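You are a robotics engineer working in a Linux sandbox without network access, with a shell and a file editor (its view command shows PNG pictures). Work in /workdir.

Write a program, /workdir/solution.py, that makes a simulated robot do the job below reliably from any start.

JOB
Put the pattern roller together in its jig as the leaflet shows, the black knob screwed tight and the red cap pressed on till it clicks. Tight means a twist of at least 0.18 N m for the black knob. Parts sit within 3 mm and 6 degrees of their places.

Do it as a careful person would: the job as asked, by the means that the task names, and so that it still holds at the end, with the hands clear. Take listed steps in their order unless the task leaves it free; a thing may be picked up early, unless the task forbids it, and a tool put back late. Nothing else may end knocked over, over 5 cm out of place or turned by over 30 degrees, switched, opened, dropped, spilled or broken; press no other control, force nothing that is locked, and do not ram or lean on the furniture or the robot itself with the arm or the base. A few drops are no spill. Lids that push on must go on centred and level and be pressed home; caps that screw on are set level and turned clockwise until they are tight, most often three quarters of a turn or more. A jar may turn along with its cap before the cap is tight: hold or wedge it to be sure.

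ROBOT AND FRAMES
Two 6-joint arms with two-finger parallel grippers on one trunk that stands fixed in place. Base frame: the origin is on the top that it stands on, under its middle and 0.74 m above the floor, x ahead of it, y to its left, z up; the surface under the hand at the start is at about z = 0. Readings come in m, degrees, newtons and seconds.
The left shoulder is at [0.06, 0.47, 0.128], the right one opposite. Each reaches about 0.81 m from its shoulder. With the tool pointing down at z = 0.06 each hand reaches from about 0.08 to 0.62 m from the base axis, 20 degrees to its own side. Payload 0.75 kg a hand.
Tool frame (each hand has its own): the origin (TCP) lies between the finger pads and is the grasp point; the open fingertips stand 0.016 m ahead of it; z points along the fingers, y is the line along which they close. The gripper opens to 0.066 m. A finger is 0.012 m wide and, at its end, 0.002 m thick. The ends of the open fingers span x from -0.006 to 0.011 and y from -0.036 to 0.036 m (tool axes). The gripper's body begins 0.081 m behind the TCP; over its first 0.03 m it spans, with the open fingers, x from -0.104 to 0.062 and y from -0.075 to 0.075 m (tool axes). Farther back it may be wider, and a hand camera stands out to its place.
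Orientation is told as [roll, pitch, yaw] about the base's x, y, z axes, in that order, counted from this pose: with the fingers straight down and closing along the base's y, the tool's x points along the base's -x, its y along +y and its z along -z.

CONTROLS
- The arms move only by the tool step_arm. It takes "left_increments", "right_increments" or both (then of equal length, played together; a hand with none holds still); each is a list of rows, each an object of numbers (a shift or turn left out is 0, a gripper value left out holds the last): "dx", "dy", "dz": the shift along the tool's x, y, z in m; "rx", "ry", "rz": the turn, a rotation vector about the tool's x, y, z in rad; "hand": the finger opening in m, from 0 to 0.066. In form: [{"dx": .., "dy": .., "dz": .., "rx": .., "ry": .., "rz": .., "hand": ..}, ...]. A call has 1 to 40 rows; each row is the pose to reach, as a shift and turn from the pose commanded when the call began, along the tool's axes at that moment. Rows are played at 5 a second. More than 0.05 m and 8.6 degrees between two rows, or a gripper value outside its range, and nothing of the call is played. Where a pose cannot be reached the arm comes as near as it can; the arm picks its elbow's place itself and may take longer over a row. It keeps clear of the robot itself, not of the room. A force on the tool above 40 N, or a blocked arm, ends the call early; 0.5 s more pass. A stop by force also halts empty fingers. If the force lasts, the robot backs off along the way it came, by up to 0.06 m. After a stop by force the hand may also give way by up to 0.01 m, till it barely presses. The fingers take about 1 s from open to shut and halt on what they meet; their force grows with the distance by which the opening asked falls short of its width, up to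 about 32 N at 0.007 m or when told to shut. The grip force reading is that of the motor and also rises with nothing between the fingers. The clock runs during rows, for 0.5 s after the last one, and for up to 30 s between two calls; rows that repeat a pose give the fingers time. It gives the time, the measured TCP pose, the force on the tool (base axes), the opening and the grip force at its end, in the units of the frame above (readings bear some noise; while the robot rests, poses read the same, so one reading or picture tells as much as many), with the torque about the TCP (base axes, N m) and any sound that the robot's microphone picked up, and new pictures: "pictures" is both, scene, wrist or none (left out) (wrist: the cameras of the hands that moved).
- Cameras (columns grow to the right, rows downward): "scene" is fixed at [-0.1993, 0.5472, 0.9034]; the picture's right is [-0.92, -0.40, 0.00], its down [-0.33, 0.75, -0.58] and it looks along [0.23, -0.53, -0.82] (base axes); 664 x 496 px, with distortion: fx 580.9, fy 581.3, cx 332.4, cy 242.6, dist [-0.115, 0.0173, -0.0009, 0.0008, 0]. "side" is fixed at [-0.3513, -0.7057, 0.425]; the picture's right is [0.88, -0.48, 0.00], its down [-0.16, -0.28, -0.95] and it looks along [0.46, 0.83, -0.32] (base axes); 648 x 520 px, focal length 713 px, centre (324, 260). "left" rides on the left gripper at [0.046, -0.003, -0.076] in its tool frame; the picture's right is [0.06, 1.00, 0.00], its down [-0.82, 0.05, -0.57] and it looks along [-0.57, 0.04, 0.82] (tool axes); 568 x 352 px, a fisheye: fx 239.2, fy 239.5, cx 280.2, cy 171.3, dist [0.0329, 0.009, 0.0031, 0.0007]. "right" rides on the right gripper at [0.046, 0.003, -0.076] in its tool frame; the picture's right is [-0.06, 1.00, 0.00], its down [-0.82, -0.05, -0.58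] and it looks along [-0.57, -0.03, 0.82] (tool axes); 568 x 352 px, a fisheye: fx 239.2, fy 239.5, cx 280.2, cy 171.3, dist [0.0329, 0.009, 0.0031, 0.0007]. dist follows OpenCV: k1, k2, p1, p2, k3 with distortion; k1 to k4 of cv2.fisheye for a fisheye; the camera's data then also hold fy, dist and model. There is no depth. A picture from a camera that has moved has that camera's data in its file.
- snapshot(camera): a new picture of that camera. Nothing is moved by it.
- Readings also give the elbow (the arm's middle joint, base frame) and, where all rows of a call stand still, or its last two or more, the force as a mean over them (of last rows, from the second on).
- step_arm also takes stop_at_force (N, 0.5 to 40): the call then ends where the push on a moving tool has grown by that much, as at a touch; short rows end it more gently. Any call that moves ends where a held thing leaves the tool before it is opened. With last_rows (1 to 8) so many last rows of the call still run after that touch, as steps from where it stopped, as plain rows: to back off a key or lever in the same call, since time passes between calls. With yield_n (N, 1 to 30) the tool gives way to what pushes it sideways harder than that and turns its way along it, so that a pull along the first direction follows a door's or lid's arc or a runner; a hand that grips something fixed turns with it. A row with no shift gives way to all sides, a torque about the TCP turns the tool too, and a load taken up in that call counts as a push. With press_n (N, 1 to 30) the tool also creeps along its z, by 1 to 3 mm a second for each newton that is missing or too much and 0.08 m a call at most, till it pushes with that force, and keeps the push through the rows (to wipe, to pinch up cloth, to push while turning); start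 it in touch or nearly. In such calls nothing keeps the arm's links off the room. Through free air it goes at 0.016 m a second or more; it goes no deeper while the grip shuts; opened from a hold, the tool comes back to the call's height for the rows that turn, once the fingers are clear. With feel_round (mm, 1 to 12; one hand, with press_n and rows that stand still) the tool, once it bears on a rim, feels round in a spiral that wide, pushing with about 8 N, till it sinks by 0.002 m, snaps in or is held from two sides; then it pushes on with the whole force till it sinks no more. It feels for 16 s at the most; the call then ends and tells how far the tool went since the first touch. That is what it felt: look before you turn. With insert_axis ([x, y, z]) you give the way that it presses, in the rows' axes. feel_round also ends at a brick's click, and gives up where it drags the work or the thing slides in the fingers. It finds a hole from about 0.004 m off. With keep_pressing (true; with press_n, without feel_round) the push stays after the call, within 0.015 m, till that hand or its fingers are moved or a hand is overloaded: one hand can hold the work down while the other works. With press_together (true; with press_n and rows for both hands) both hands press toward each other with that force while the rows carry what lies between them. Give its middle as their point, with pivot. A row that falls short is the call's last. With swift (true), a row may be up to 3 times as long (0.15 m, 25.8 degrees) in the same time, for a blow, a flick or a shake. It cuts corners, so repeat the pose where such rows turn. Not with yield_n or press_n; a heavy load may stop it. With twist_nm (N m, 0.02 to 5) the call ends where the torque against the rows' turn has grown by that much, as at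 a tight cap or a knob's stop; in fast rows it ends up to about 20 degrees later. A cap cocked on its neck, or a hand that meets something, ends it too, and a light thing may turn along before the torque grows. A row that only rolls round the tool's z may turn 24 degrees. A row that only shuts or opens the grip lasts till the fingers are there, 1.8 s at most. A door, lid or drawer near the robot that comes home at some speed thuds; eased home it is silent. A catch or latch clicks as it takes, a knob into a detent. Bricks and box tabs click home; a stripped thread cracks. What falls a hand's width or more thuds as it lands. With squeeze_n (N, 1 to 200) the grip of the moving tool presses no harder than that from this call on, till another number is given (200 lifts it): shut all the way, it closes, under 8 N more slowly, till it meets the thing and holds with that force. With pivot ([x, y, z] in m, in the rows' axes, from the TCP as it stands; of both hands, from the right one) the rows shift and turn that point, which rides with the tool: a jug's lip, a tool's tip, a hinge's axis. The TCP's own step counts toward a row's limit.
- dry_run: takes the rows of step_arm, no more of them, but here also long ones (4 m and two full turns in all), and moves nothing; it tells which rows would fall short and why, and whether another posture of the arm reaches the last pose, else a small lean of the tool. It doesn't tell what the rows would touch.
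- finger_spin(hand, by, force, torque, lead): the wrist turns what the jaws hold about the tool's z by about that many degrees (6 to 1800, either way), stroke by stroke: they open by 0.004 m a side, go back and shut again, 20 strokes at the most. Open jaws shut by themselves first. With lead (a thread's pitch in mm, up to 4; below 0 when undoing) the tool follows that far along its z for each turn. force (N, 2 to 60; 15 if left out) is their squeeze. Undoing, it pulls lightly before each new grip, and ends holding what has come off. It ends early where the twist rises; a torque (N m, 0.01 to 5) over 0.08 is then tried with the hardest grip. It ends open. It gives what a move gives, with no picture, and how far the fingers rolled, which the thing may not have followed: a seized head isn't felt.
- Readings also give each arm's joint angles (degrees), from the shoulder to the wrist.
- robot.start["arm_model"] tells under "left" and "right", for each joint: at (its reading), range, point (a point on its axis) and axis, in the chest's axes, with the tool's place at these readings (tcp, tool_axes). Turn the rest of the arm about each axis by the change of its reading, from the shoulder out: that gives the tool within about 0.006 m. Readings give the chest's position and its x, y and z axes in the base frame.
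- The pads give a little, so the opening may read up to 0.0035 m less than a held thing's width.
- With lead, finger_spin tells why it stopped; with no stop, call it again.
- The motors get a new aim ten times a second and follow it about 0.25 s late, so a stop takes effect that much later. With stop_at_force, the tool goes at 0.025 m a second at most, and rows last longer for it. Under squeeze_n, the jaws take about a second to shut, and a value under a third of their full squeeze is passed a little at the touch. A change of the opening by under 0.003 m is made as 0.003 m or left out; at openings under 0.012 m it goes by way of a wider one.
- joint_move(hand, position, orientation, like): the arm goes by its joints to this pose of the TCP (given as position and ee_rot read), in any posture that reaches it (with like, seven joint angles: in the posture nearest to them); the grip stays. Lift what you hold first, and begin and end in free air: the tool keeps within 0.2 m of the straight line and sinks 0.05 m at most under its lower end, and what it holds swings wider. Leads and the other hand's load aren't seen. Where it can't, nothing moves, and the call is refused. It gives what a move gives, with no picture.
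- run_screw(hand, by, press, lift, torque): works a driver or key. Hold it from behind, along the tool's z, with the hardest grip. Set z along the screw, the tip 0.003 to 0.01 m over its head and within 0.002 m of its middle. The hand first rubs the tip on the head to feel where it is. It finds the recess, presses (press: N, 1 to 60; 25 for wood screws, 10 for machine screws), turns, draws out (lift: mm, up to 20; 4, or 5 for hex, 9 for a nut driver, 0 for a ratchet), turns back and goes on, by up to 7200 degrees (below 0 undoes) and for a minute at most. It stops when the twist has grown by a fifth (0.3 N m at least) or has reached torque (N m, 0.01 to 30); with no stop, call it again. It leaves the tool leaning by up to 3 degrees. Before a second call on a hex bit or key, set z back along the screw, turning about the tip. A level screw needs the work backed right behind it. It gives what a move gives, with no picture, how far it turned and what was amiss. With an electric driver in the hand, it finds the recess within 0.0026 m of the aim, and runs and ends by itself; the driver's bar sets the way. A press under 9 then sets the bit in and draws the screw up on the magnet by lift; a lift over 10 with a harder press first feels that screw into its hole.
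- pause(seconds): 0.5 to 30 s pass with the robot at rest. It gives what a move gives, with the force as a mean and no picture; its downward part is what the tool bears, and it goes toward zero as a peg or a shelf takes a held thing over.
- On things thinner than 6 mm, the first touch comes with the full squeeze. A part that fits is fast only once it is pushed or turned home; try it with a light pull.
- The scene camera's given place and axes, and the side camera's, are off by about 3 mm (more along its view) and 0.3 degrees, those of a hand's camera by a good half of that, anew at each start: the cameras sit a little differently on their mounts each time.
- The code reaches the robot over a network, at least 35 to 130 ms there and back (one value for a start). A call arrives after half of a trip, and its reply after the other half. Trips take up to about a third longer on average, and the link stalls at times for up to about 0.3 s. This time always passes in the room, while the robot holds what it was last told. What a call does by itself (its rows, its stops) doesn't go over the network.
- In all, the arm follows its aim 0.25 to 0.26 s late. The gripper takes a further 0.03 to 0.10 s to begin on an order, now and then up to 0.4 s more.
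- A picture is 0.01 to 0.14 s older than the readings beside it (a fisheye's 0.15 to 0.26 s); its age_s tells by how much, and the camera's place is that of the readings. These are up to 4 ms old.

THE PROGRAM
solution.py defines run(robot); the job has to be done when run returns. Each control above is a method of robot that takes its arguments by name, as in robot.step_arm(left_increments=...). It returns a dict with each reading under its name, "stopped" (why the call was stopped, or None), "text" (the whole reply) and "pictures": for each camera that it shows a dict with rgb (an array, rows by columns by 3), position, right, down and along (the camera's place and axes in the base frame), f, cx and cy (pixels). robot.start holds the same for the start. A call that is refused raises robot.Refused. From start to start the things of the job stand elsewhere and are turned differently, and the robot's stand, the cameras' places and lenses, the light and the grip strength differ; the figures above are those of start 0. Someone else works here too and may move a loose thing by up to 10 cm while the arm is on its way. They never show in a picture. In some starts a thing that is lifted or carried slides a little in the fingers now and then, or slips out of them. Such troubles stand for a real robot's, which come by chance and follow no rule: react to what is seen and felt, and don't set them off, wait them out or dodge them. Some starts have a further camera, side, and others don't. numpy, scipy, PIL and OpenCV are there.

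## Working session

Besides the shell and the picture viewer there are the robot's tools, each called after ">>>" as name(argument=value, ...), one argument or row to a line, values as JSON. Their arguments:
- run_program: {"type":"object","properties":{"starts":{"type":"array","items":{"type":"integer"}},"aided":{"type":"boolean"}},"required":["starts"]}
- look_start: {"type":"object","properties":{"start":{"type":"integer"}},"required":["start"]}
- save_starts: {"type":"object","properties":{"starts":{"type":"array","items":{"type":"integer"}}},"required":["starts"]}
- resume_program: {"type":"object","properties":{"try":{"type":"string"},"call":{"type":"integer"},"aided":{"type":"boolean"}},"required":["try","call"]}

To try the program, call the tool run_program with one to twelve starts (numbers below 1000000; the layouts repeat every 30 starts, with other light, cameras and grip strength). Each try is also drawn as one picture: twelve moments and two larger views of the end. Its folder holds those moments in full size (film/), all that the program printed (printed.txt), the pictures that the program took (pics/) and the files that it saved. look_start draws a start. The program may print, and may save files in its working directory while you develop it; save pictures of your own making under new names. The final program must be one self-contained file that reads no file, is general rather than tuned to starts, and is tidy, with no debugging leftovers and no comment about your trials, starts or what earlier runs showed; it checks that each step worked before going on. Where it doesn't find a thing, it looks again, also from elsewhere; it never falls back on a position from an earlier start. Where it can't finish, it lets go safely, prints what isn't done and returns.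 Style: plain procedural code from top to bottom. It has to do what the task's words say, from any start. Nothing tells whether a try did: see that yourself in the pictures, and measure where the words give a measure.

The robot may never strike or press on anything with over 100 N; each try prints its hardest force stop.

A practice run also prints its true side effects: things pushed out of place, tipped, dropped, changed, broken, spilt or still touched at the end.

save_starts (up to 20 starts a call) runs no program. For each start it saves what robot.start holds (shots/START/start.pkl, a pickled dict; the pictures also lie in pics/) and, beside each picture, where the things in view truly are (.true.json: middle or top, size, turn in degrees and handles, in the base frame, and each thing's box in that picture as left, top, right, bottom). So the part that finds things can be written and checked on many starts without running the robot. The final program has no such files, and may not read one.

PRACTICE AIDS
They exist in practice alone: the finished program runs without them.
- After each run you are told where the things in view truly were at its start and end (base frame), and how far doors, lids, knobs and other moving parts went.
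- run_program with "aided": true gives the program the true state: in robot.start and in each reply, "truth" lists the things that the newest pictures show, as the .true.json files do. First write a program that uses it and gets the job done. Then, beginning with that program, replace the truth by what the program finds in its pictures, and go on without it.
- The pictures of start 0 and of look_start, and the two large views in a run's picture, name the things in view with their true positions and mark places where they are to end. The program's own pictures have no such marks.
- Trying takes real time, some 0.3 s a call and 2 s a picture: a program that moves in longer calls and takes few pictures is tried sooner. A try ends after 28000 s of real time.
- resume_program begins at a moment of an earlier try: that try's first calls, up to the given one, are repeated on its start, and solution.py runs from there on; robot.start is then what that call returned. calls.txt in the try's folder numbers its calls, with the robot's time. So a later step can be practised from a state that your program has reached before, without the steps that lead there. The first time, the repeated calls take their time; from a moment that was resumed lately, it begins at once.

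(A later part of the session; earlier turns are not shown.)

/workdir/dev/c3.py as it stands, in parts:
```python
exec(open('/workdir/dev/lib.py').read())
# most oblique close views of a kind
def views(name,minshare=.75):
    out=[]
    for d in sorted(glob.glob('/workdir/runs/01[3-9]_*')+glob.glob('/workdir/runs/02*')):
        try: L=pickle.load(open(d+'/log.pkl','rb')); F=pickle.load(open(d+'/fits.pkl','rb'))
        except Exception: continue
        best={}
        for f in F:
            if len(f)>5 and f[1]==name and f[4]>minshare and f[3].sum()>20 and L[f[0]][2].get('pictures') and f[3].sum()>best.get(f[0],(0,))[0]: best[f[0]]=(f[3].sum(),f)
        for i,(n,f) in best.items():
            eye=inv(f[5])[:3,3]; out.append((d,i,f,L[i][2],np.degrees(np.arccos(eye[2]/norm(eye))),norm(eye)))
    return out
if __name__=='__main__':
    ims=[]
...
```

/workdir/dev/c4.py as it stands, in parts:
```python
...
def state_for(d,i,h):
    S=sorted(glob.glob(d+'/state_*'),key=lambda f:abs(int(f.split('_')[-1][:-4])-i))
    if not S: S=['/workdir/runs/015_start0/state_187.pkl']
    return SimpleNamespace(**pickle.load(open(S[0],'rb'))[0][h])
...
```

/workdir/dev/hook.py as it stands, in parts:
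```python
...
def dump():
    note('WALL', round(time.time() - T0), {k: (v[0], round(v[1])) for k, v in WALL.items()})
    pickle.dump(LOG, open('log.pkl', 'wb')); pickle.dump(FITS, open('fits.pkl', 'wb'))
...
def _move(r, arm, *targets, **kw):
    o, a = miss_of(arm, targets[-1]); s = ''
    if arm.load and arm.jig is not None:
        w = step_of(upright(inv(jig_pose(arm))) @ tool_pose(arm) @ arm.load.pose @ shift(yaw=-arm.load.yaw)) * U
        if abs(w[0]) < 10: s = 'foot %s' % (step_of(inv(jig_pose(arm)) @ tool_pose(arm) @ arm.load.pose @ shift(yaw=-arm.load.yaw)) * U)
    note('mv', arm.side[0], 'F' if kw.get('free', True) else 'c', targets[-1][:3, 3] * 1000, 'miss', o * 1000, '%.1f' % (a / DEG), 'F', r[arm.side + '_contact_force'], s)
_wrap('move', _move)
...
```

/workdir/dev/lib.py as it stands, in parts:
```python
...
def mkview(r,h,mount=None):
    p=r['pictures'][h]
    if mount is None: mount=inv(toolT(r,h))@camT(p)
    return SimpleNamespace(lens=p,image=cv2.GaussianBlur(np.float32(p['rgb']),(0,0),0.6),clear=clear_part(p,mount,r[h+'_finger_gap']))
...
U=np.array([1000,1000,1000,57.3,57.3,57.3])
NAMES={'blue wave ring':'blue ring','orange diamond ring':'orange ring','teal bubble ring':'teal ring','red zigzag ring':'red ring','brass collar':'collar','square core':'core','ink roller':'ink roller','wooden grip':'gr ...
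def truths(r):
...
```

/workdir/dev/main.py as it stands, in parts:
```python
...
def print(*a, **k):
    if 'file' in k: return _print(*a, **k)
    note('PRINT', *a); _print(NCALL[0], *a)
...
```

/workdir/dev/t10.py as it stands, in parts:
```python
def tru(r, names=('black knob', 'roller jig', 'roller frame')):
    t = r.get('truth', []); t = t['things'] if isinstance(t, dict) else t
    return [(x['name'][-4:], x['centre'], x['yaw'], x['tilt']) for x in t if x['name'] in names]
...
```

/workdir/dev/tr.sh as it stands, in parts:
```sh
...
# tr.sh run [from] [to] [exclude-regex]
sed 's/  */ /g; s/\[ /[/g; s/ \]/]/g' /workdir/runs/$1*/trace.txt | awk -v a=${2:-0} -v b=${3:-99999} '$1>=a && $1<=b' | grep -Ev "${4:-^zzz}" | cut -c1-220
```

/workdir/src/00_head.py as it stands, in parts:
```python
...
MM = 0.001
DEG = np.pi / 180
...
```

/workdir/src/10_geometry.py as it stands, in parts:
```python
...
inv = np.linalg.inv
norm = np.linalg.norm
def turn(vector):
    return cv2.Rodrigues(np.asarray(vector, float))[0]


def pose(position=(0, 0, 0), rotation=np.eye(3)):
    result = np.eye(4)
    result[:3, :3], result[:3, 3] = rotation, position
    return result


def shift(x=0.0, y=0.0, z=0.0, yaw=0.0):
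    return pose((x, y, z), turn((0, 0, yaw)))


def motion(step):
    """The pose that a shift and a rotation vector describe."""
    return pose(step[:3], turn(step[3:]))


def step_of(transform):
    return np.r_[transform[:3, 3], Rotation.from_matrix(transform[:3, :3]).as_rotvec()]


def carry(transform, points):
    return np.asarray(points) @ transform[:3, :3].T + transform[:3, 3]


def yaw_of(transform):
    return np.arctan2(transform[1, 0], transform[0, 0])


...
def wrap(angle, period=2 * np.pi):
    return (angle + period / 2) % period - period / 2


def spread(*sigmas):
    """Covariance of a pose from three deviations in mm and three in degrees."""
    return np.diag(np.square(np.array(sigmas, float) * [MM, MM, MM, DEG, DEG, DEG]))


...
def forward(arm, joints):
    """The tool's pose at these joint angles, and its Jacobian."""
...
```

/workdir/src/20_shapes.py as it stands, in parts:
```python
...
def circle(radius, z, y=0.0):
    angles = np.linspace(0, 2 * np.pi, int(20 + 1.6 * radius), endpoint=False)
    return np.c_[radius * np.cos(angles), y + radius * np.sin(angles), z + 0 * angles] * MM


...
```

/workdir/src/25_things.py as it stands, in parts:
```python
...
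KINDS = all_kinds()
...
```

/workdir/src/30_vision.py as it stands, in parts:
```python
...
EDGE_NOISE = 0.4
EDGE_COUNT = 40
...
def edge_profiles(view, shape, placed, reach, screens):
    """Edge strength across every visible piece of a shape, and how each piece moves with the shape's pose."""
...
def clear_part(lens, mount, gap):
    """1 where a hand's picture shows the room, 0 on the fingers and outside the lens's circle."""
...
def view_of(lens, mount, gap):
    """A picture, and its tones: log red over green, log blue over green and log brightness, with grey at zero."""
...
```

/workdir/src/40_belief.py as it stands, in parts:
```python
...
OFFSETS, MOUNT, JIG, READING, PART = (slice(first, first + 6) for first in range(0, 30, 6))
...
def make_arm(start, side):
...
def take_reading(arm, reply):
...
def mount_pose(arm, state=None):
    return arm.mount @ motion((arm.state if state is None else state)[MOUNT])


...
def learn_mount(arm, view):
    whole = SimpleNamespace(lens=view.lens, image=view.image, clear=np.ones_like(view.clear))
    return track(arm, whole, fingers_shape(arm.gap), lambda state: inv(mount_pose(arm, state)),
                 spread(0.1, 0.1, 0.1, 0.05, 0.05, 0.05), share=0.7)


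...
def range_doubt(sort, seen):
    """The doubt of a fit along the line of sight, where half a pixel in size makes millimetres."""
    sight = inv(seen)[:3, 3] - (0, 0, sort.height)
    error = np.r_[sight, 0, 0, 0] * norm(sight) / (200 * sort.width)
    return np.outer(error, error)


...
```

```bash
cd /workdir; cat > dev/m1.py <<'P'
# gather refitted observations (weak prior) from runs -> dev/obs_RUN.pkl
exec(open('/workdir/dev/lib.py').read())
import os
def refit(view, shape, placed, goodpix):
    m=np.zeros(view.clear.shape,np.uint8)
    for q in goodpix: cv2.circle(m,(int(round(q[0])),int(round(q[1]))),4,1,-1)
    v=SimpleNamespace(lens=view.lens,image=view.image,clear=view.clear*m)
    g=placed; st=inv(spread(10,10,10,5,5,5))
    for width in (1.5,1.1,.8,.6,.6,.6,.6):
        e=edge_profiles(v,shape,placed,3,())
        if e is None: return None
        rows=np.arange(len(e.place)); best=(e.weight*np.exp(-.5*(e.place/(1.5*width))**2)).argmax(1)
        miss,found=e.place[rows,best],e.weight[rows,best]
        w=found/(1+(miss/width)**2)**2; w=w/(EDGE_NOISE**2*max(1,w.sum()/EDGE_COUNT))
        I=e.jacobian.T*w@e.jacobian
        placed=placed@motion(np.linalg.solve(I+st,e.jacobian.T@(w*miss)-st@step_of(inv(g)@placed)))
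    return placed,I,int(((abs(miss)<1)&(found>.25)).sum())
for d in sys.argv[1:]:
    d=glob.glob('/workdir/runs/'+d+'*')[0]
    L=pickle.load(open(d+'/log.pkl','rb')); F=pickle.load(open(d+'/fits.pkl','rb')); s=L[0][2]
    arms={h:make_arm(s,h) for h in ('left','right')}
    kinds={}
    for l in open(d+'/trace.txt'):
        w=l.split()
        if len(w)>2 and w[1] in('jig','part','survey') and w[2]!='False': kinds.setdefault(int(w[0]),[]).append(w[1])
    for h,a in arms.items():
        take_reading(a,s); v=view_of(s['pictures'][h],mount_pose(a),a.gap); learn_mount(a,v); a.m=mount_pose(a); a.md=a.doubt[MOUNT,MOUNT]
    obs=[]
    for i,(n,kw,r) in enumerate(L):
        if not i or not r.get('pictures'): continue
        h=list(r['pictures'])[0]; a=arms[h]; take_reading(a,r); fs=[f for f in F if f[0]==i]
        view=SimpleNamespace(lens=r['pictures'][h],image=cv2.GaussianBlur(np.float32(r['pictures'][h]['rgb']),(0,0),.6),clear=clear_part(r['pictures'][h],a.m,a.gap))
        ks=kinds.get(i,[]); sel=[]
        J=[f for f in fs if f[1]=='jig' and f[4]>.7]
        if J: sel.append(max(J,key=lambda f:f[3].sum()))
        if 'part' in ks: sel.append(fs[-1])
        if 'survey' in ks: sel+=[f for f in fs if f[1].endswith('ring') and f[4]>.85]
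        for f in sel:
            o=refit(view,KINDS[f[1]].shape,f[5],f[2][f[3]])
            if o: obs.append(dict(i=i,h=h,name=f[1],q=a.joints.copy(),pose=o[0],I=o[1],n=o[2],survey='survey' in ks,gap=a.gap,F=r[h+'_contact_force']))
    pickle.dump((obs,arms),open('/workdir/dev/obs_%s.pkl'%os.path.basename(d),'wb')); print(d,len(obs))
P
python dev/m1.py 023_start31 023_start32 023_start33 & python dev/m1.py 023_start34 023_start35 023_start38; wait
```

```text
/workdir/runs/023_start34 99
/workdir/runs/023_start35 104
/workdir/runs/023_start38 108
/workdir/runs/023_start31 125
/workdir/runs/023_start32 90
/workdir/runs/023_start33 642
```

```bash
cd /workdir; ls runs/023_start31 runs/023_start31/film | head -40; ls shots/1 shots/1/pics; head -c 900 shots/1/pics/*scene.true.json
```

```text
runs/023_start31:
calls.txt
film
film.png
fits.pkl
log.pkl
pics
printed.txt
solution.py
trace.txt

runs/023_start31/film:
00_0s.png
01_27s.png
02_49s.png
03_73s.png
04_96s.png
05_114s.png
06_150s.png
07_178s.png
08_223s.png
09_280s.png
10_331s.png
11_397s.png
shots/1:
pics
start.pkl

shots/1/pics:
000_left.json
000_left.png
000_left.true.json
000_right.json
000_right.png
000_right.true.json
000_scene.json
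000_scene.png
000_scene.true.json
000_side.json
000_side.png
000_side.true.json
{"time_s": 0.0, "things": [{"name": "blue wave ring", "centre": [0.15, 0.212, 0.015], "size": [0.052, 0.052, 0.014], "yaw": -90.0, "tilt": 0, "foot_top_z": [0.008, 0.022], "box": [308, 199, 334, 221]}, {"name": "orange diamond ring", "centre": [0.055, 0.297, 0.015], "size": [0.052, 0.052, 0.014], "yaw": -78.0, "tilt": 0, "foot_top_z": [0.008, 0.022], "box": [246, 194, 266, 214]}, {"name": "teal bubble ring", "centre": [0.15, 0.297, 0.015], "size": [0.052, 0.052, 0.014], "yaw": -66.0, "tilt": 0, "foot_top_z": [0.008, 0.022], "box": [287, 179, 311, 198]}, {"name": "red zigzag ring", "centre": [0.055, 0.212, 0.015], "size": [0.052, 0.052, 0.014], "yaw": -54.0, "tilt": 0, "foot_top_z": [0.008, 0.022], "box": [266, 219, 281, 238]}, {"name": "brass collar", "centre": [0.078, 0.358, 0.012], "size": [0.024, 0.023, 0.008], "yaw": 90.0, "tilt": 0, "foot_top_z": [0.008, 0.016], "box": [249, 184, 25
```

```bash
cd /workdir; cat > dev/m2.py <<'P'
exec(open('/workdir/dev/lib.py').read())
from scipy.optimize import least_squares
def truth(n):
    T=[]
    for c in ('scene','left','right','side'):
        try: t=json.load(open('/workdir/shots/%d/pics/000_%s.true.json'%(n%30,c)))['things']
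        except FileNotFoundError: continue
        for x in t:
            nm=NAMES.get(x['name'],'jig' if x['name']=='roller jig' else None)
            if nm and not any(a==nm and norm(p[:2,3]-x['centre'][:2])<.003 for a,p in T):
                z={'jig':0,'side plate':.016}.get(nm,.008); T.append((nm,shift(x['centre'][0],x['centre'][1],z,(x['yaw']+90)*DEG)))
    return T
def load(run,h,upto=9999,survey=True):
    obs,arms=pickle.load(open('/workdir/dev/obs_%s.pkl'%run,'rb')); a=arms[h]; T=truth(int(run.split('start')[1])); out=[]
    for o in obs:
        if o['h']!=h or o['i']>upto or (o['survey'] and not survey): continue
        w=forward(a,o['q'])[0]@a.m@o['pose']
        c=[(norm(w[:2,3]-p[:2,3]),k) for k,(nm,p) in enumerate(T) if nm==o['name']]
        if not c or min(c)[0]>.035: continue
        o['k']=min(c)[1]; so=KINDS[o['name']]
        dy=yaw_of(w)-yaw_of(T[o['k']][1])
        o['T']=T[o['k']][1]@shift(yaw=dy-wrap(dy,so.period) if so.period else dy)
        C=inv(o['I']+inv(spread(20,20,20,10,10,10)))+spread(.15,.15,.2,.07,.07,.07)
        if o['name']!='jig': C=C+range_doubt(so,o['pose'])+spread(0,0,0,1,1,1 if so.period else 50)
        o['W']=np.linalg.cholesky(inv(C)).T; out.append(o)
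    return a,out,T
def lever(a,q):
    # gravity torque proxies for each joint: point masses at elbow, wrist, tool
    chain=np.eye(4); ax=[];pt=[]
    for axis,p,ang in zip(a.axes,a.points,q-a.zero):
        ax.append(chain[:3,:3]@axis); pt.append(carry(chain,p)); R=turn(axis*ang); chain=chain@pose(p-R@p,R)
    tool=chain@a.tool_at_zero; ms=[((pt[1]+pt[2])/2,.8,2),((pt[2]+pt[4])/2,.8,3),(carry(tool,(0,0,-.11)),.9,6)]
    return np.array([sum(np.cross(c-pt[j],(0,0,-9.8*m))@ax[j] for c,m,n in ms if j<n) for j in range(6)])
def solve(a,obs,T,extra=(),fixed=.4,verbose=True):
    ks=sorted({o['k'] for o in obs}); q0=np.mean([o['q'] for o in obs],0)
    for o in obs: o['tau']=lever(a,o['q'])
    sig={'off':np.full(6,4*DEG),'mount':np.r_[np.full(3,1.5*MM),np.full(3,.25*DEG)],'obj':np.tile([fixed*MM,fixed*MM,.3*DEG],len(ks)),'base':np.r_[[1e-7]*6]}
    for e in extra: sig[e]={'sag':np.full(6,.5*DEG),'gain':np.full(6,.03),'f':np.full(1,.01),'link':np.full(9,3*MM),'base':np.r_[[3*MM]*3,[1*DEG]*3],'tool':np.r_[[3*MM]*3,[2*DEG]*3],'sin':np.full(12,1.5*DEG)}[e]
    names=list(sig); S=np.concatenate([sig[n] for n in names]); idx=np.cumsum([0]+[len(sig[n]) for n in names]); mw=np.linalg.cholesky(inv(a.md)).T
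    def un(x): return {n:(x*S)[idx[k]:idx[k+1]] for k,n in enumerate(names)}
    def errs(x):
        p=un(x); R=[]; b=a
        if 'link' in p:
            b=SimpleNamespace(**vars(a)); b.points=a.points.copy(); d=p['link'].reshape(3,3); b.points[1:]+=d[0]; b.points[2:]+=d[1]; b.points[3:]+=d[2]; b.tool_at_zero=shift(*d.sum(0))@a.tool_at_zero
        for o in obs:
            q=o['q']+p['off']+p.get('sag',0)*o['tau']+p.get('gain',0)*(o['q']-q0)
            if 'sin' in p: q=q+p['sin'][:6]*np.sin(o['q'])+p['sin'][6:]*np.cos(o['q'])
            cam=motion(p['base'])@forward(b,q)[0]@motion(p.get('tool',np.zeros(6)))@a.m@motion(p['mount']); d=p['obj'].reshape(-1,3)[ks.index(o['k'])]
            seen=o['pose'].copy(); seen[2,3]*=1+p.get('f',[0])[0]
            R.append(step_of(inv(seen)@inv(cam)@shift(d[0],d[1])@o['T']@shift(yaw=d[2])))
        return R
    def res(x):
        y=x.copy(); y[6:12]=mw@un(x)['mount']
        r=np.array([o['W']@e for o,e in zip(obs,errs(x))]); r=r/(1+(r**2).sum(1,keepdims=True)/40)**.25
        return np.r_[r.ravel(),y]
    r=least_squares(res,np.zeros(len(S)),max_nfev=12); p=un(r.x)
    if verbose: print('%-16s cost %.0f n %d'%('+'.join(extra),2*r.cost,len(obs)),'off',p['off']/DEG,'mount',p['mount']*U,*[(e,np.round(p[e]*{'sag':1/DEG,'gain':100,'f':100,'link':1000,'base':U,'tool':U,'sin':1/DEG}[e],2).tolist()) for e in extra])
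    return p,errs(r.x)
if __name__=='__main__':
  for run,upto in (('023_start31',63),('023_start33',34),('023_start32',190),('023_start35',190)):
    a,obs,T=load(run,'left',upto); print(run)
    for extra in ((),('sag',),('gain',),('f',),('link',),('base',),('tool',)): solve(a,obs,T,extra)
P
time python dev/m2.py
```

```text
023_start31
                 cost 454 n 18 off [-2.59 -0.64  0.4   6.38  1.09 -0.51] mount [ 0.23  0.29 -0.54 -0.    0.01  0.04]
sag              cost 311 n 18 off [-2.51 -1.62  2.02  6.29  1.33 -0.33] mount [ 0.38  0.4  -0.14  0.18 -0.11  0.01] ('sag', [-0.0, 0.14, -0.46, -0.38, 0.62, 0.0])
gain             cost 283 n 18 off [-2.68 -1.05  0.59  6.46  1.04 -0.66] mount [-0.06  0.49 -0.03  0.32  0.11  0.05] ('gain', [2.94, 1.48, -0.02, 3.6, -1.15, 0.5])
f                cost 448 n 18 off [-2.6  -0.52  0.37  6.39  1.08 -0.48] mount [ 0.25  0.23 -0.48 -0.06 -0.    0.04] ('f', [-0.46])
link             cost 221 n 18 off [-2.03 -0.22  0.55  6.59  0.93 -0.23] mount [-0.32  0.04  0.08 -0.    0.19  0.04] ('link', [-0.31, 2.4, 8.38, 0.58, 1.33, -1.64, 3.27, -1.9, -0.82])
base             cost 210 n 18 off [-2.36 -0.4   0.62  6.63  0.43 -0.12] mount [-0.05 -0.06  0.08 -0.04  0.04  0.01] ('base', [1.02, 3.53, 2.49, 0.64, -0.11, -0.35])
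tool             cost 264 n 18 off [-2.13 -0.31  0.84  6.55  0.75 -0.35] mount [ 0.01  0.01 -0.02 -0.   -0.   -0.  ] ('tool', [-0.43, 3.58, -5.14, -0.16, -0.09, 0.09])
023_start33
                 cost 283 n 22 off [-0.4  -0.45 -0.17  2.33  0.02  1.58] mount [-0.13  0.44 -0.07  0.22  0.05  0.01]
sag              cost 229 n 22 off [-0.41  0.98  0.53  2.36  1.06  1.47] mount [-0.42  0.38  0.01  0.22  0.23  0.05] ('sag', [0.0, -0.13, -0.49, 0.78, 0.97, -0.0])
gain             cost 219 n 22 off [-0.35  0.16 -1.1   2.39  1.03  1.48] mount [-0.38  0.41  0.13  0.26  0.23  0.06] ('gain', [-0.34, 1.09, 1.26, -1.89, -0.62, 0.21])
f                cost 283 n 22 off [-0.39 -0.39 -0.18  2.33  0.01  1.59] mount [-0.14  0.4  -0.04  0.19  0.06  0.01] ('f', [-0.17])
link             cost 185 n 22 off [-0.58 -0.7   0.8   2.17  0.24  1.28] mount [-0.24  0.19  0.05  0.1   0.15  0.04] ('link', [0.25, -1.28, 4.2, -0.27, -0.65, 1.3, 3.9, -5.71, 1.02])
base             cost 214 n 22 off [-0.42 -2.    1.19  2.14 -0.71  1.43] mount [ 0.03  0.27  0.12  0.14 -0.    0.01] ('base', [-0.34, -1.89, -3.95, 1.64, 0.32, 0.09])
tool             cost 203 n 22 off [-0.29 -0.85  1.34  2.62 -1.26  1.37] mount [ 0.    0.02 -0.02  0.    0.    0.  ] ('tool', [-3.58, 1.82, -6.76, -0.27, 1.22, -0.34])
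023_start32
                 cost 266 n 40 off [-0.35  0.09 -0.49 -0.8   1.46  2.69] mount [ 1.38 -0.12  0.02 -0.08 -0.6  -0.07]
sag              cost 252 n 40 off [-0.37 -0.07 -0.5  -0.78  1.41  2.61] mount [ 1.34 -0.07 -0.   -0.07 -0.57 -0.06] ('sag', [-0.0, 0.02, 0.02, -0.79, 0.06, -0.0])
gain             cost 248 n 40 off [-0.37  0.02 -0.41 -0.79  1.41  2.58] mount [ 1.33 -0.07  0.   -0.08 -0.58 -0.06] ('gain', [0.02, -0.06, -0.17, 1.24, -0.15, -0.11])
f                cost 265 n 40 off [-0.35  0.05 -0.47 -0.8   1.46  2.68] mount [ 1.38 -0.09 -0.04 -0.06 -0.6  -0.06] ('f', [0.11])
link             cost 213 n 40 off [ 0.04 -0.12 -0.76 -0.43  1.94  2.72] mount [ 0.5  -0.05 -0.08 -0.07 -0.23 -0.03] ('link', [2.15, -0.78, 0.34, 0.83, 0.74, -0.46, 0.77, 0.81, -3.18])
base             cost 169 n 40 off [-0.21 -0.12 -0.39 -0.57  1.62  2.46] mount [ 0.07 -0.22 -0.08 -0.16 -0.06 -0.02] ('base', [0.42, 0.07, -0.3, 0.01, 0.33, -0.36])
tool             cost 221 n 40 off [-0.11  0.07 -0.5  -0.91  1.47  1.9 ] mount [ 0.01 -0.    0.   -0.   -0.   -0.  ] ('tool', [0.06, 1.4, 0.15, 0.66, -0.11, -0.47])
023_start35
                 cost 508 n 45 off [-0.51 -1.    0.02  0.79  0.97  4.63] mount [ 2.01 -0.02  0.19  0.1  -1.   -0.15]
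sag              cost 476 n 45 off [-0.51 -1.36  0.23  0.81  0.76  4.64] mount [ 2.05  0.24 -0.06  0.16 -1.03 -0.16] ('sag', [-0.0, 0.05, -0.0, -0.86, -0.34, 0.0])
gain             cost 466 n 45 off [-0.53 -1.22  0.27  0.8   0.84  4.59] mount [ 1.98  0.16 -0.04  0.07 -1.   -0.16] ('gain', [0.68, 0.63, -0.09, 1.51, 0.21, -0.34])
f                cost 506 n 45 off [-0.51 -1.05  0.05  0.79  0.98  4.63] mount [ 2.01  0.03  0.09  0.12 -1.   -0.15] ('f', [0.19])
link             cost 462 n 45 off [-0.22 -0.94  0.29  1.09  0.57  4.78] mount [ 1.36  0.18  0.1   0.16 -0.72 -0.12] ('link', [0.09, 1.02, 0.85, 0.08, 1.02, -1.63, 0.09, 1.02, 2.25])
base             cost 229 n 45 off [-0.39 -0.86 -0.28  1.03  1.26  4.04] mount [ 0.15 -0.1   0.06 -0.1  -0.07 -0.01] ('base', [0.27, 1.41, 1.03, -0.01, 0.83, -0.04])
tool             cost 437 n 45 off [-0.27 -0.97 -0.12  0.68  1.12  3.37] mount [ 0.01 -0.    0.    0.   -0.01 -0.  ] ('tool', [0.53, 1.34, 0.81, 1.07, -0.04, -0.84])
real	1m46.349s
user	2m1.953s
sys	0m0.080s
```

```bash
cd /workdir; cat > dev/m3.py <<'P'
import sys; sys.path.insert(0,'/workdir/dev')
from m2 import *
for run,upto in [(('023_start31',63),('023_start35',190)),(('023_start33',34),('023_start32',190))][int(sys.argv[1])]:
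    a,obs,T=load(run,'left',upto); print(run)
    for extra in (('base','sag'),('base','gain'),('base','link'),('base','tool'),('base',)): p,E=solve(a,obs,T,extra)
    if upto<100:
        for o,e in zip(obs,E): print(o['i'],o['name'],o['n'],e*U,'chi %.0f'%np.sum((o['W']@e)**2),np.round(o['q']/DEG))
P
export OMP_NUM_THREADS=1 OPENBLAS_NUM_THREADS=1; python dev/m3.py 0 > dev/o0.txt & python dev/m3.py 1 > dev/o1.txt; wait; cat dev/o0.txt dev/o1.txt
```

```text
023_start31
base+sag         cost 190 n 18 off [-2.34 -1.07  1.56  6.56  0.72  0.02] mount [ 0.12  0.08  0.04  0.05 -0.06 -0.01] ('base', [0.93, 2.38, 0.04, 0.64, -0.14, -0.4]) ('sag', [-0.0, 0.05, -0.25, -0.06, 0.08, 0.0])
base+gain        cost 180 n 18 off [-2.32 -1.51  1.38  6.55  0.34  0.19] mount [ 0.18  0.04  0.03  0.01 -0.09 -0.02] ('base', [0.89, 1.07, -0.76, 0.96, -0.09, -0.53]) ('gain', [-0.24, 1.72, 0.51, -0.67, 0.59, 0.28])
base+link        cost 175 n 18 off [-2.56 -1.08  0.48  6.59  0.87 -0.04] mount [0.01 0.13 0.12 0.08 0.02 0.01] ('base', [1.22, 2.97, 0.0, 0.96, -0.05, -0.58]) ('link', [-2.86, 2.42, -0.05, -0.68, -0.21, -0.28, 1.85, -3.25, -1.38])
base+tool        cost 205 n 18 off [-2.27 -0.49  0.72  6.56  0.27 -0.09] mount [ 0.  0.  0.  0. -0.  0.] ('base', [0.93, 3.73, 3.02, 0.66, -0.13, -0.26]) ('tool', [-0.63, 0.54, 0.71, 0.04, 0.1, 0.02])
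base             cost 210 n 18 off [-2.36 -0.4   0.62  6.63  0.43 -0.12] mount [-0.05 -0.06  0.08 -0.04  0.04  0.01] ('base', [1.02, 3.53, 2.49, 0.64, -0.11, -0.35])
4 jig 374 [ 0.17  0.92  1.68  1.08 -0.34  0.  ] chi 50 [ 77.  -0.  91.  -1.  95. -13.]
5 jig 301 [ 0.58  0.17  0.48  0.88 -0.48 -0.06] chi 34 [78. 17. 78. -2. 98. 15.]
6 jig 335 [ 0.25  0.52  1.52  0.74 -0.62 -0.07] chi 43 [ 78.  -1.  99.   3.  72. -45.]
7 jig 354 [ 0.33 -0.07  0.48  0.54 -0.12 -0.1 ] chi 18 [ 83.   7.  94.  -6.  77. -10.]
8 blue ring 111 [-0.22  0.24 -0.3   2.39  0.35 -0.43] chi 4 [ 83. -17. 119.  -8.  91. -11.]
8 red ring 115 [-0.82 -0.49 -2.33 -1.72  1.98  0.51] chi 5 [ 83. -17. 119.  -8.  91. -11.]
8 orange ring 119 [-1.22  0.52 -5.72  0.88  1.66 -0.63] chi 4 [ 83. -17. 119.  -8.  91. -11.]
10 collar 91 [ 0.3  -2.13 -8.46 -2.65  2.61 -5.42] chi 10 [ 62. -30. 148.  -7.  69.  -6.]
11 collar 91 [ 0.01 -1.5  -5.84 -1.63  3.2  -6.09] chi 11 [ 63. -25. 152.  -7.  62.  -6.]
17 jig 164 [ 0.05 -0.04 -0.37 -0.33 -0.1  -0.03] chi 3 [82. 14. 86. -5. 89.  4.]
18 jig 186 [ 0.4   0.39  0.49  0.48 -0.03 -0.06] chi 14 [82. 14. 88. -6. 85.  4.]
36 jig 155 [-0.16  0.03 -0.18  0.06  0.12  0.01] chi 3 [ 82.  18. 101.  -6.  66.   4.]
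38 jig 156 [-0.02 -0.02 -0.16  0.06  0.08  0.  ] chi 1 [ 82.  18. 101.  -6.  65.   4.]
40 jig 192 [-0.37  0.31  0.63 -0.24 -0.    0.03] chi 9 [82. 11. 90. -5. 83.  4.]
41 jig 174 [-0.11  0.72  1.5   0.16  0.01 -0.02] chi 20 [83. 11. 92. -6. 80.  4.]
59 jig 160 [-0.05  0.08 -0.12  0.01  0.01  0.06] chi 1 [ 83.  17. 102.  -6.  63.   4.]
61 jig 165 [-0.   -0.01 -0.3  -0.14  0.07  0.05] chi 6 [ 83.  17. 102.  -6.  63.   4.]
63 jig 167 [-0.07 -0.04 -0.27 -0.22  0.11  0.  ] chi 9 [ 83.  17. 103.  -6.  62.   4.]
023_start35
base+sag         cost 228 n 45 off [-0.39 -1.15 -0.21  1.02  1.2   4.07] mount [ 0.17 -0.1   0.06 -0.1  -0.08 -0.01] ('base', [0.24, 1.28, 0.19, 0.1, 0.85, -0.05]) ('sag', [-0.0, 0.01, 0.02, 0.18, -0.04, -0.0])
base+gain        cost 225 n 45 off [-0.42 -1.05 -0.06  1.05  1.19  4.04] mount [ 0.12 -0.1   0.07 -0.09 -0.05 -0.01] ('base', [0.22, 0.73, 1.08, -0.03, 0.84, -0.07]) ('gain', [0.21, 0.1, -0.14, -0.25, -0.06, 0.23])
base+link        cost 227 n 45 off [-0.42 -0.87 -0.22  1.02  1.23  4.04] mount [ 0.18 -0.09  0.05 -0.1  -0.09 -0.02] ('base', [0.26, 1.26, 0.8, -0.03, 0.82, -0.05]) ('link', [0.24, -0.27, 0.81, -0.2, 0.1, -0.53, -0.28, 0.16, 0.08])
base+tool        cost 226 n 45 off [-0.37 -0.84 -0.24  1.01  1.19  3.2 ] mount [-0. -0.  0. -0.  0. -0.] ('base', [0.24, 1.48, 1.39, -0.06, 0.82, -0.01]) ('tool', [-0.38, 0.23, -0.02, 0.1, -0.05, -0.8])
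base             cost 229 n 45 off [-0.39 -0.86 -0.28  1.03  1.26  4.04] mount [ 0.15 -0.1   0.06 -0.1  -0.07 -0.01] ('base', [0.27, 1.41, 1.03, -0.01, 0.83, -0.04])
023_start33
base+sag         cost 206 n 22 off [-0.41 -1.11  1.2   2.17  0.01  1.44] mount [-0.1   0.27  0.11  0.15  0.07  0.02] ('base', [-0.28, -1.61, -3.4, 1.21, 0.24, 0.07]) ('sag', [-0.0, -0.04, -0.23, 0.55, 0.43, 0.0])
base+gain        cost 189 n 22 off [-0.86 -2.39  0.95  2.34  0.51  1.31] mount [-0.18  0.28  0.13  0.18  0.13  0.04] ('base', [-0.58, -6.23, -5.05, 0.99, 0.08, -0.18]) ('gain', [3.01, 2.29, 0.85, -0.49, -0.22, 0.08])
base+link        cost 177 n 22 off [-0.37 -1.53  0.83  2.08  0.28  1.25] mount [-0.21  0.18  0.08  0.1   0.13  0.03] ('base', [-0.24, 0.37, -0.29, 0.8, 0.23, 0.28]) ('link', [0.94, -1.35, -0.29, -0.17, 0.01, 0.39, 3.87, -4.89, 0.61])
base+tool        cost 167 n 22 off [-0.26 -1.99  1.97  2.2  -1.54  1.22] mount [ 0.01  0.01 -0.01  0.   -0.   -0.  ] ('base', [-0.42, -1.97, -1.63, 1.08, 0.1, 0.17]) ('tool', [-3.14, 2.15, -2.84, 0.2, 1.06, -0.31])
base             cost 214 n 22 off [-0.42 -2.    1.19  2.14 -0.71  1.43] mount [ 0.03  0.27  0.12  0.14 -0.    0.01] ('base', [-0.34, -1.89, -3.95, 1.64, 0.32, 0.09])
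4 jig 374 [ 0.08  0.78  1.83  0.71 -0.1   0.13] chi 28 [ 77.  -0.  91.  -1.  95. -13.]
5 jig 304 [ 0.59  1.12 -0.31  1.09 -0.25 -0.08] chi 46 [76. 16. 79.  2. 99. 15.]
6 jig 337 [ 0.33  1.01  1.76  0.59 -0.45 -0.1 ] chi 32 [ 77.  -2. 100.   7.  72. -47.]
7 jig 349 [-0.21  0.49  0.31  0.52  0.23 -0.05] chi 14 [ 82.   7.  95.  -1.  77. -11.]
8 red ring 115 [-0.4  -0.44 -1.95 -2.36  1.18 -0.27] chi 6 [ 81. -17. 119.  -5.  92. -12.]
8 blue ring 110 [ 0.31 -0.07 -1.47  0.56  0.89  0.23] chi 3 [ 81. -17. 119.  -5.  92. -12.]
8 orange ring 119 [-0.59  0.89 -4.98  1.28  1.08 -0.26] chi 5 [ 81. -17. 119.  -5.  92. -12.]
8 teal ring 106 [ 0.75 -0.04 -3.13 -0.48  1.54 -0.97] chi 4 [ 81. -17. 119.  -5.  92. -12.]
10 collar 102 [ 0.98 -1.81 -8.29 -2.05 -0.24 -2.9 ] chi 6 [ 55. -28. 146.  -4.  70.  -9.]
11 collar 89 [ 0.29 -1.6  -7.2  -1.42  2.84 -3.21] chi 10 [ 56. -24. 150.  -3.  63.  -9.]
18 red ring 110 [-0.8  -0.51 -1.58 -2.13  2.31  1.56] chi 6 [ 81. -16. 119.  -5.  92. -11.]
18 blue ring 118 [ 0.02 -0.68 -1.72  0.03  1.7   0.74] chi 3 [ 81. -16. 119.  -5.  92. -11.]
18 orange ring 118 [-1.    0.47 -4.94  1.45  1.35 -0.14] chi 4 [ 81. -16. 119.  -5.  92. -11.]
18 teal ring 110 [ 0.45 -0.42 -3.78 -1.    1.32 -0.09] chi 5 [ 81. -16. 119.  -5.  92. -11.]
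20 collar 92 [ 1.05 -1.99 -8.99 -2.56  0.44 -2.95] chi 9 [ 56. -28. 147.  -3.  70.  -9.]
21 collar 88 [ 0.61 -1.67 -7.29 -1.35  2.03 -3.19] chi 8 [ 56. -23. 149.  -3.  63.  -9.]
30 red ring 113 [-0.72 -0.58 -1.61 -1.99  1.76  0.09] chi 4 [ 81. -16. 119.  -5.  93. -12.]
30 blue ring 109 [-0.15  0.09 -0.24  1.57  1.51 -1.61] chi 3 [ 81. -16. 119.  -5.  93. -12.]
30 orange ring 118 [-1.    0.63 -5.66  1.54  1.18 -0.38] chi 3 [ 81. -16. 119.  -5.  93. -12.]
30 teal ring 110 [ 0.59 -0.52 -3.68 -1.22  1.24 -0.06] chi 3 [ 81. -16. 119.  -5.  93. -12.]
32 collar 96 [ 1.41 -1.77 -9.75 -1.23 -1.69 -2.89] chi 7 [ 56. -27. 146.  -4.  71.  -9.]
33 collar 86 [ 0.04 -1.83 -6.48 -1.68  2.95 -3.24] chi 13 [ 56. -23. 150.  -4.  63.  -9.]
023_start32
base+sag         cost 162 n 40 off [-0.22 -0.4  -0.41 -0.56  1.56  2.41] mount [ 0.05 -0.2   0.   -0.13 -0.04 -0.01] ('base', [0.41, 0.06, -0.51, 0.05, 0.34, -0.35]) ('sag', [0.0, 0.02, 0.04, -0.36, 0.16, -0.0])
base+gain        cost 157 n 40 off [-0.17 -0.01 -0.64 -0.55  1.66  2.43] mount [-0.02 -0.12 -0.02 -0.08 -0.01 -0.01] ('base', [0.53, 1.36, -0.83, 0.04, 0.36, -0.31]) ('gain', [-0.79, -0.27, -0.13, 0.38, -0.33, 0.35])
base+link        cost 166 n 40 off [-0.24 -0.39 -0.97 -0.6   2.15  2.44] mount [ 0.12 -0.17 -0.09 -0.13 -0.08 -0.03] ('base', [0.44, 0.04, -1.13, 0.28, 0.39, -0.38]) ('link', [-0.42, 0.31, -1.12, -0.05, -0.12, -0.05, 0.14, -0.34, -3.27])
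base+tool        cost 165 n 40 off [-0.25 -0.08 -0.49 -0.53  1.78  1.96] mount [-0. -0. -0. -0.  0. -0.] ('base', [0.46, 0.04, -0.79, 0.03, 0.36, -0.41]) ('tool', [0.33, -0.33, -0.33, -0.03, -0.29, -0.49])
base             cost 169 n 40 off [-0.21 -0.12 -0.39 -0.57  1.62  2.46] mount [ 0.07 -0.22 -0.08 -0.16 -0.06 -0.02] ('base', [0.42, 0.07, -0.3, 0.01, 0.33, -0.36])
```

```bash
cd /workdir; python dev/ov.py 023_start31 3 2 10 11 16 18:collar 34:collar 59:collar; cp dev/a.png dev/b.png; python dev/ov.py 023_start33 3 2 10 11 20 21 32 33
```

```text
(no output)
```

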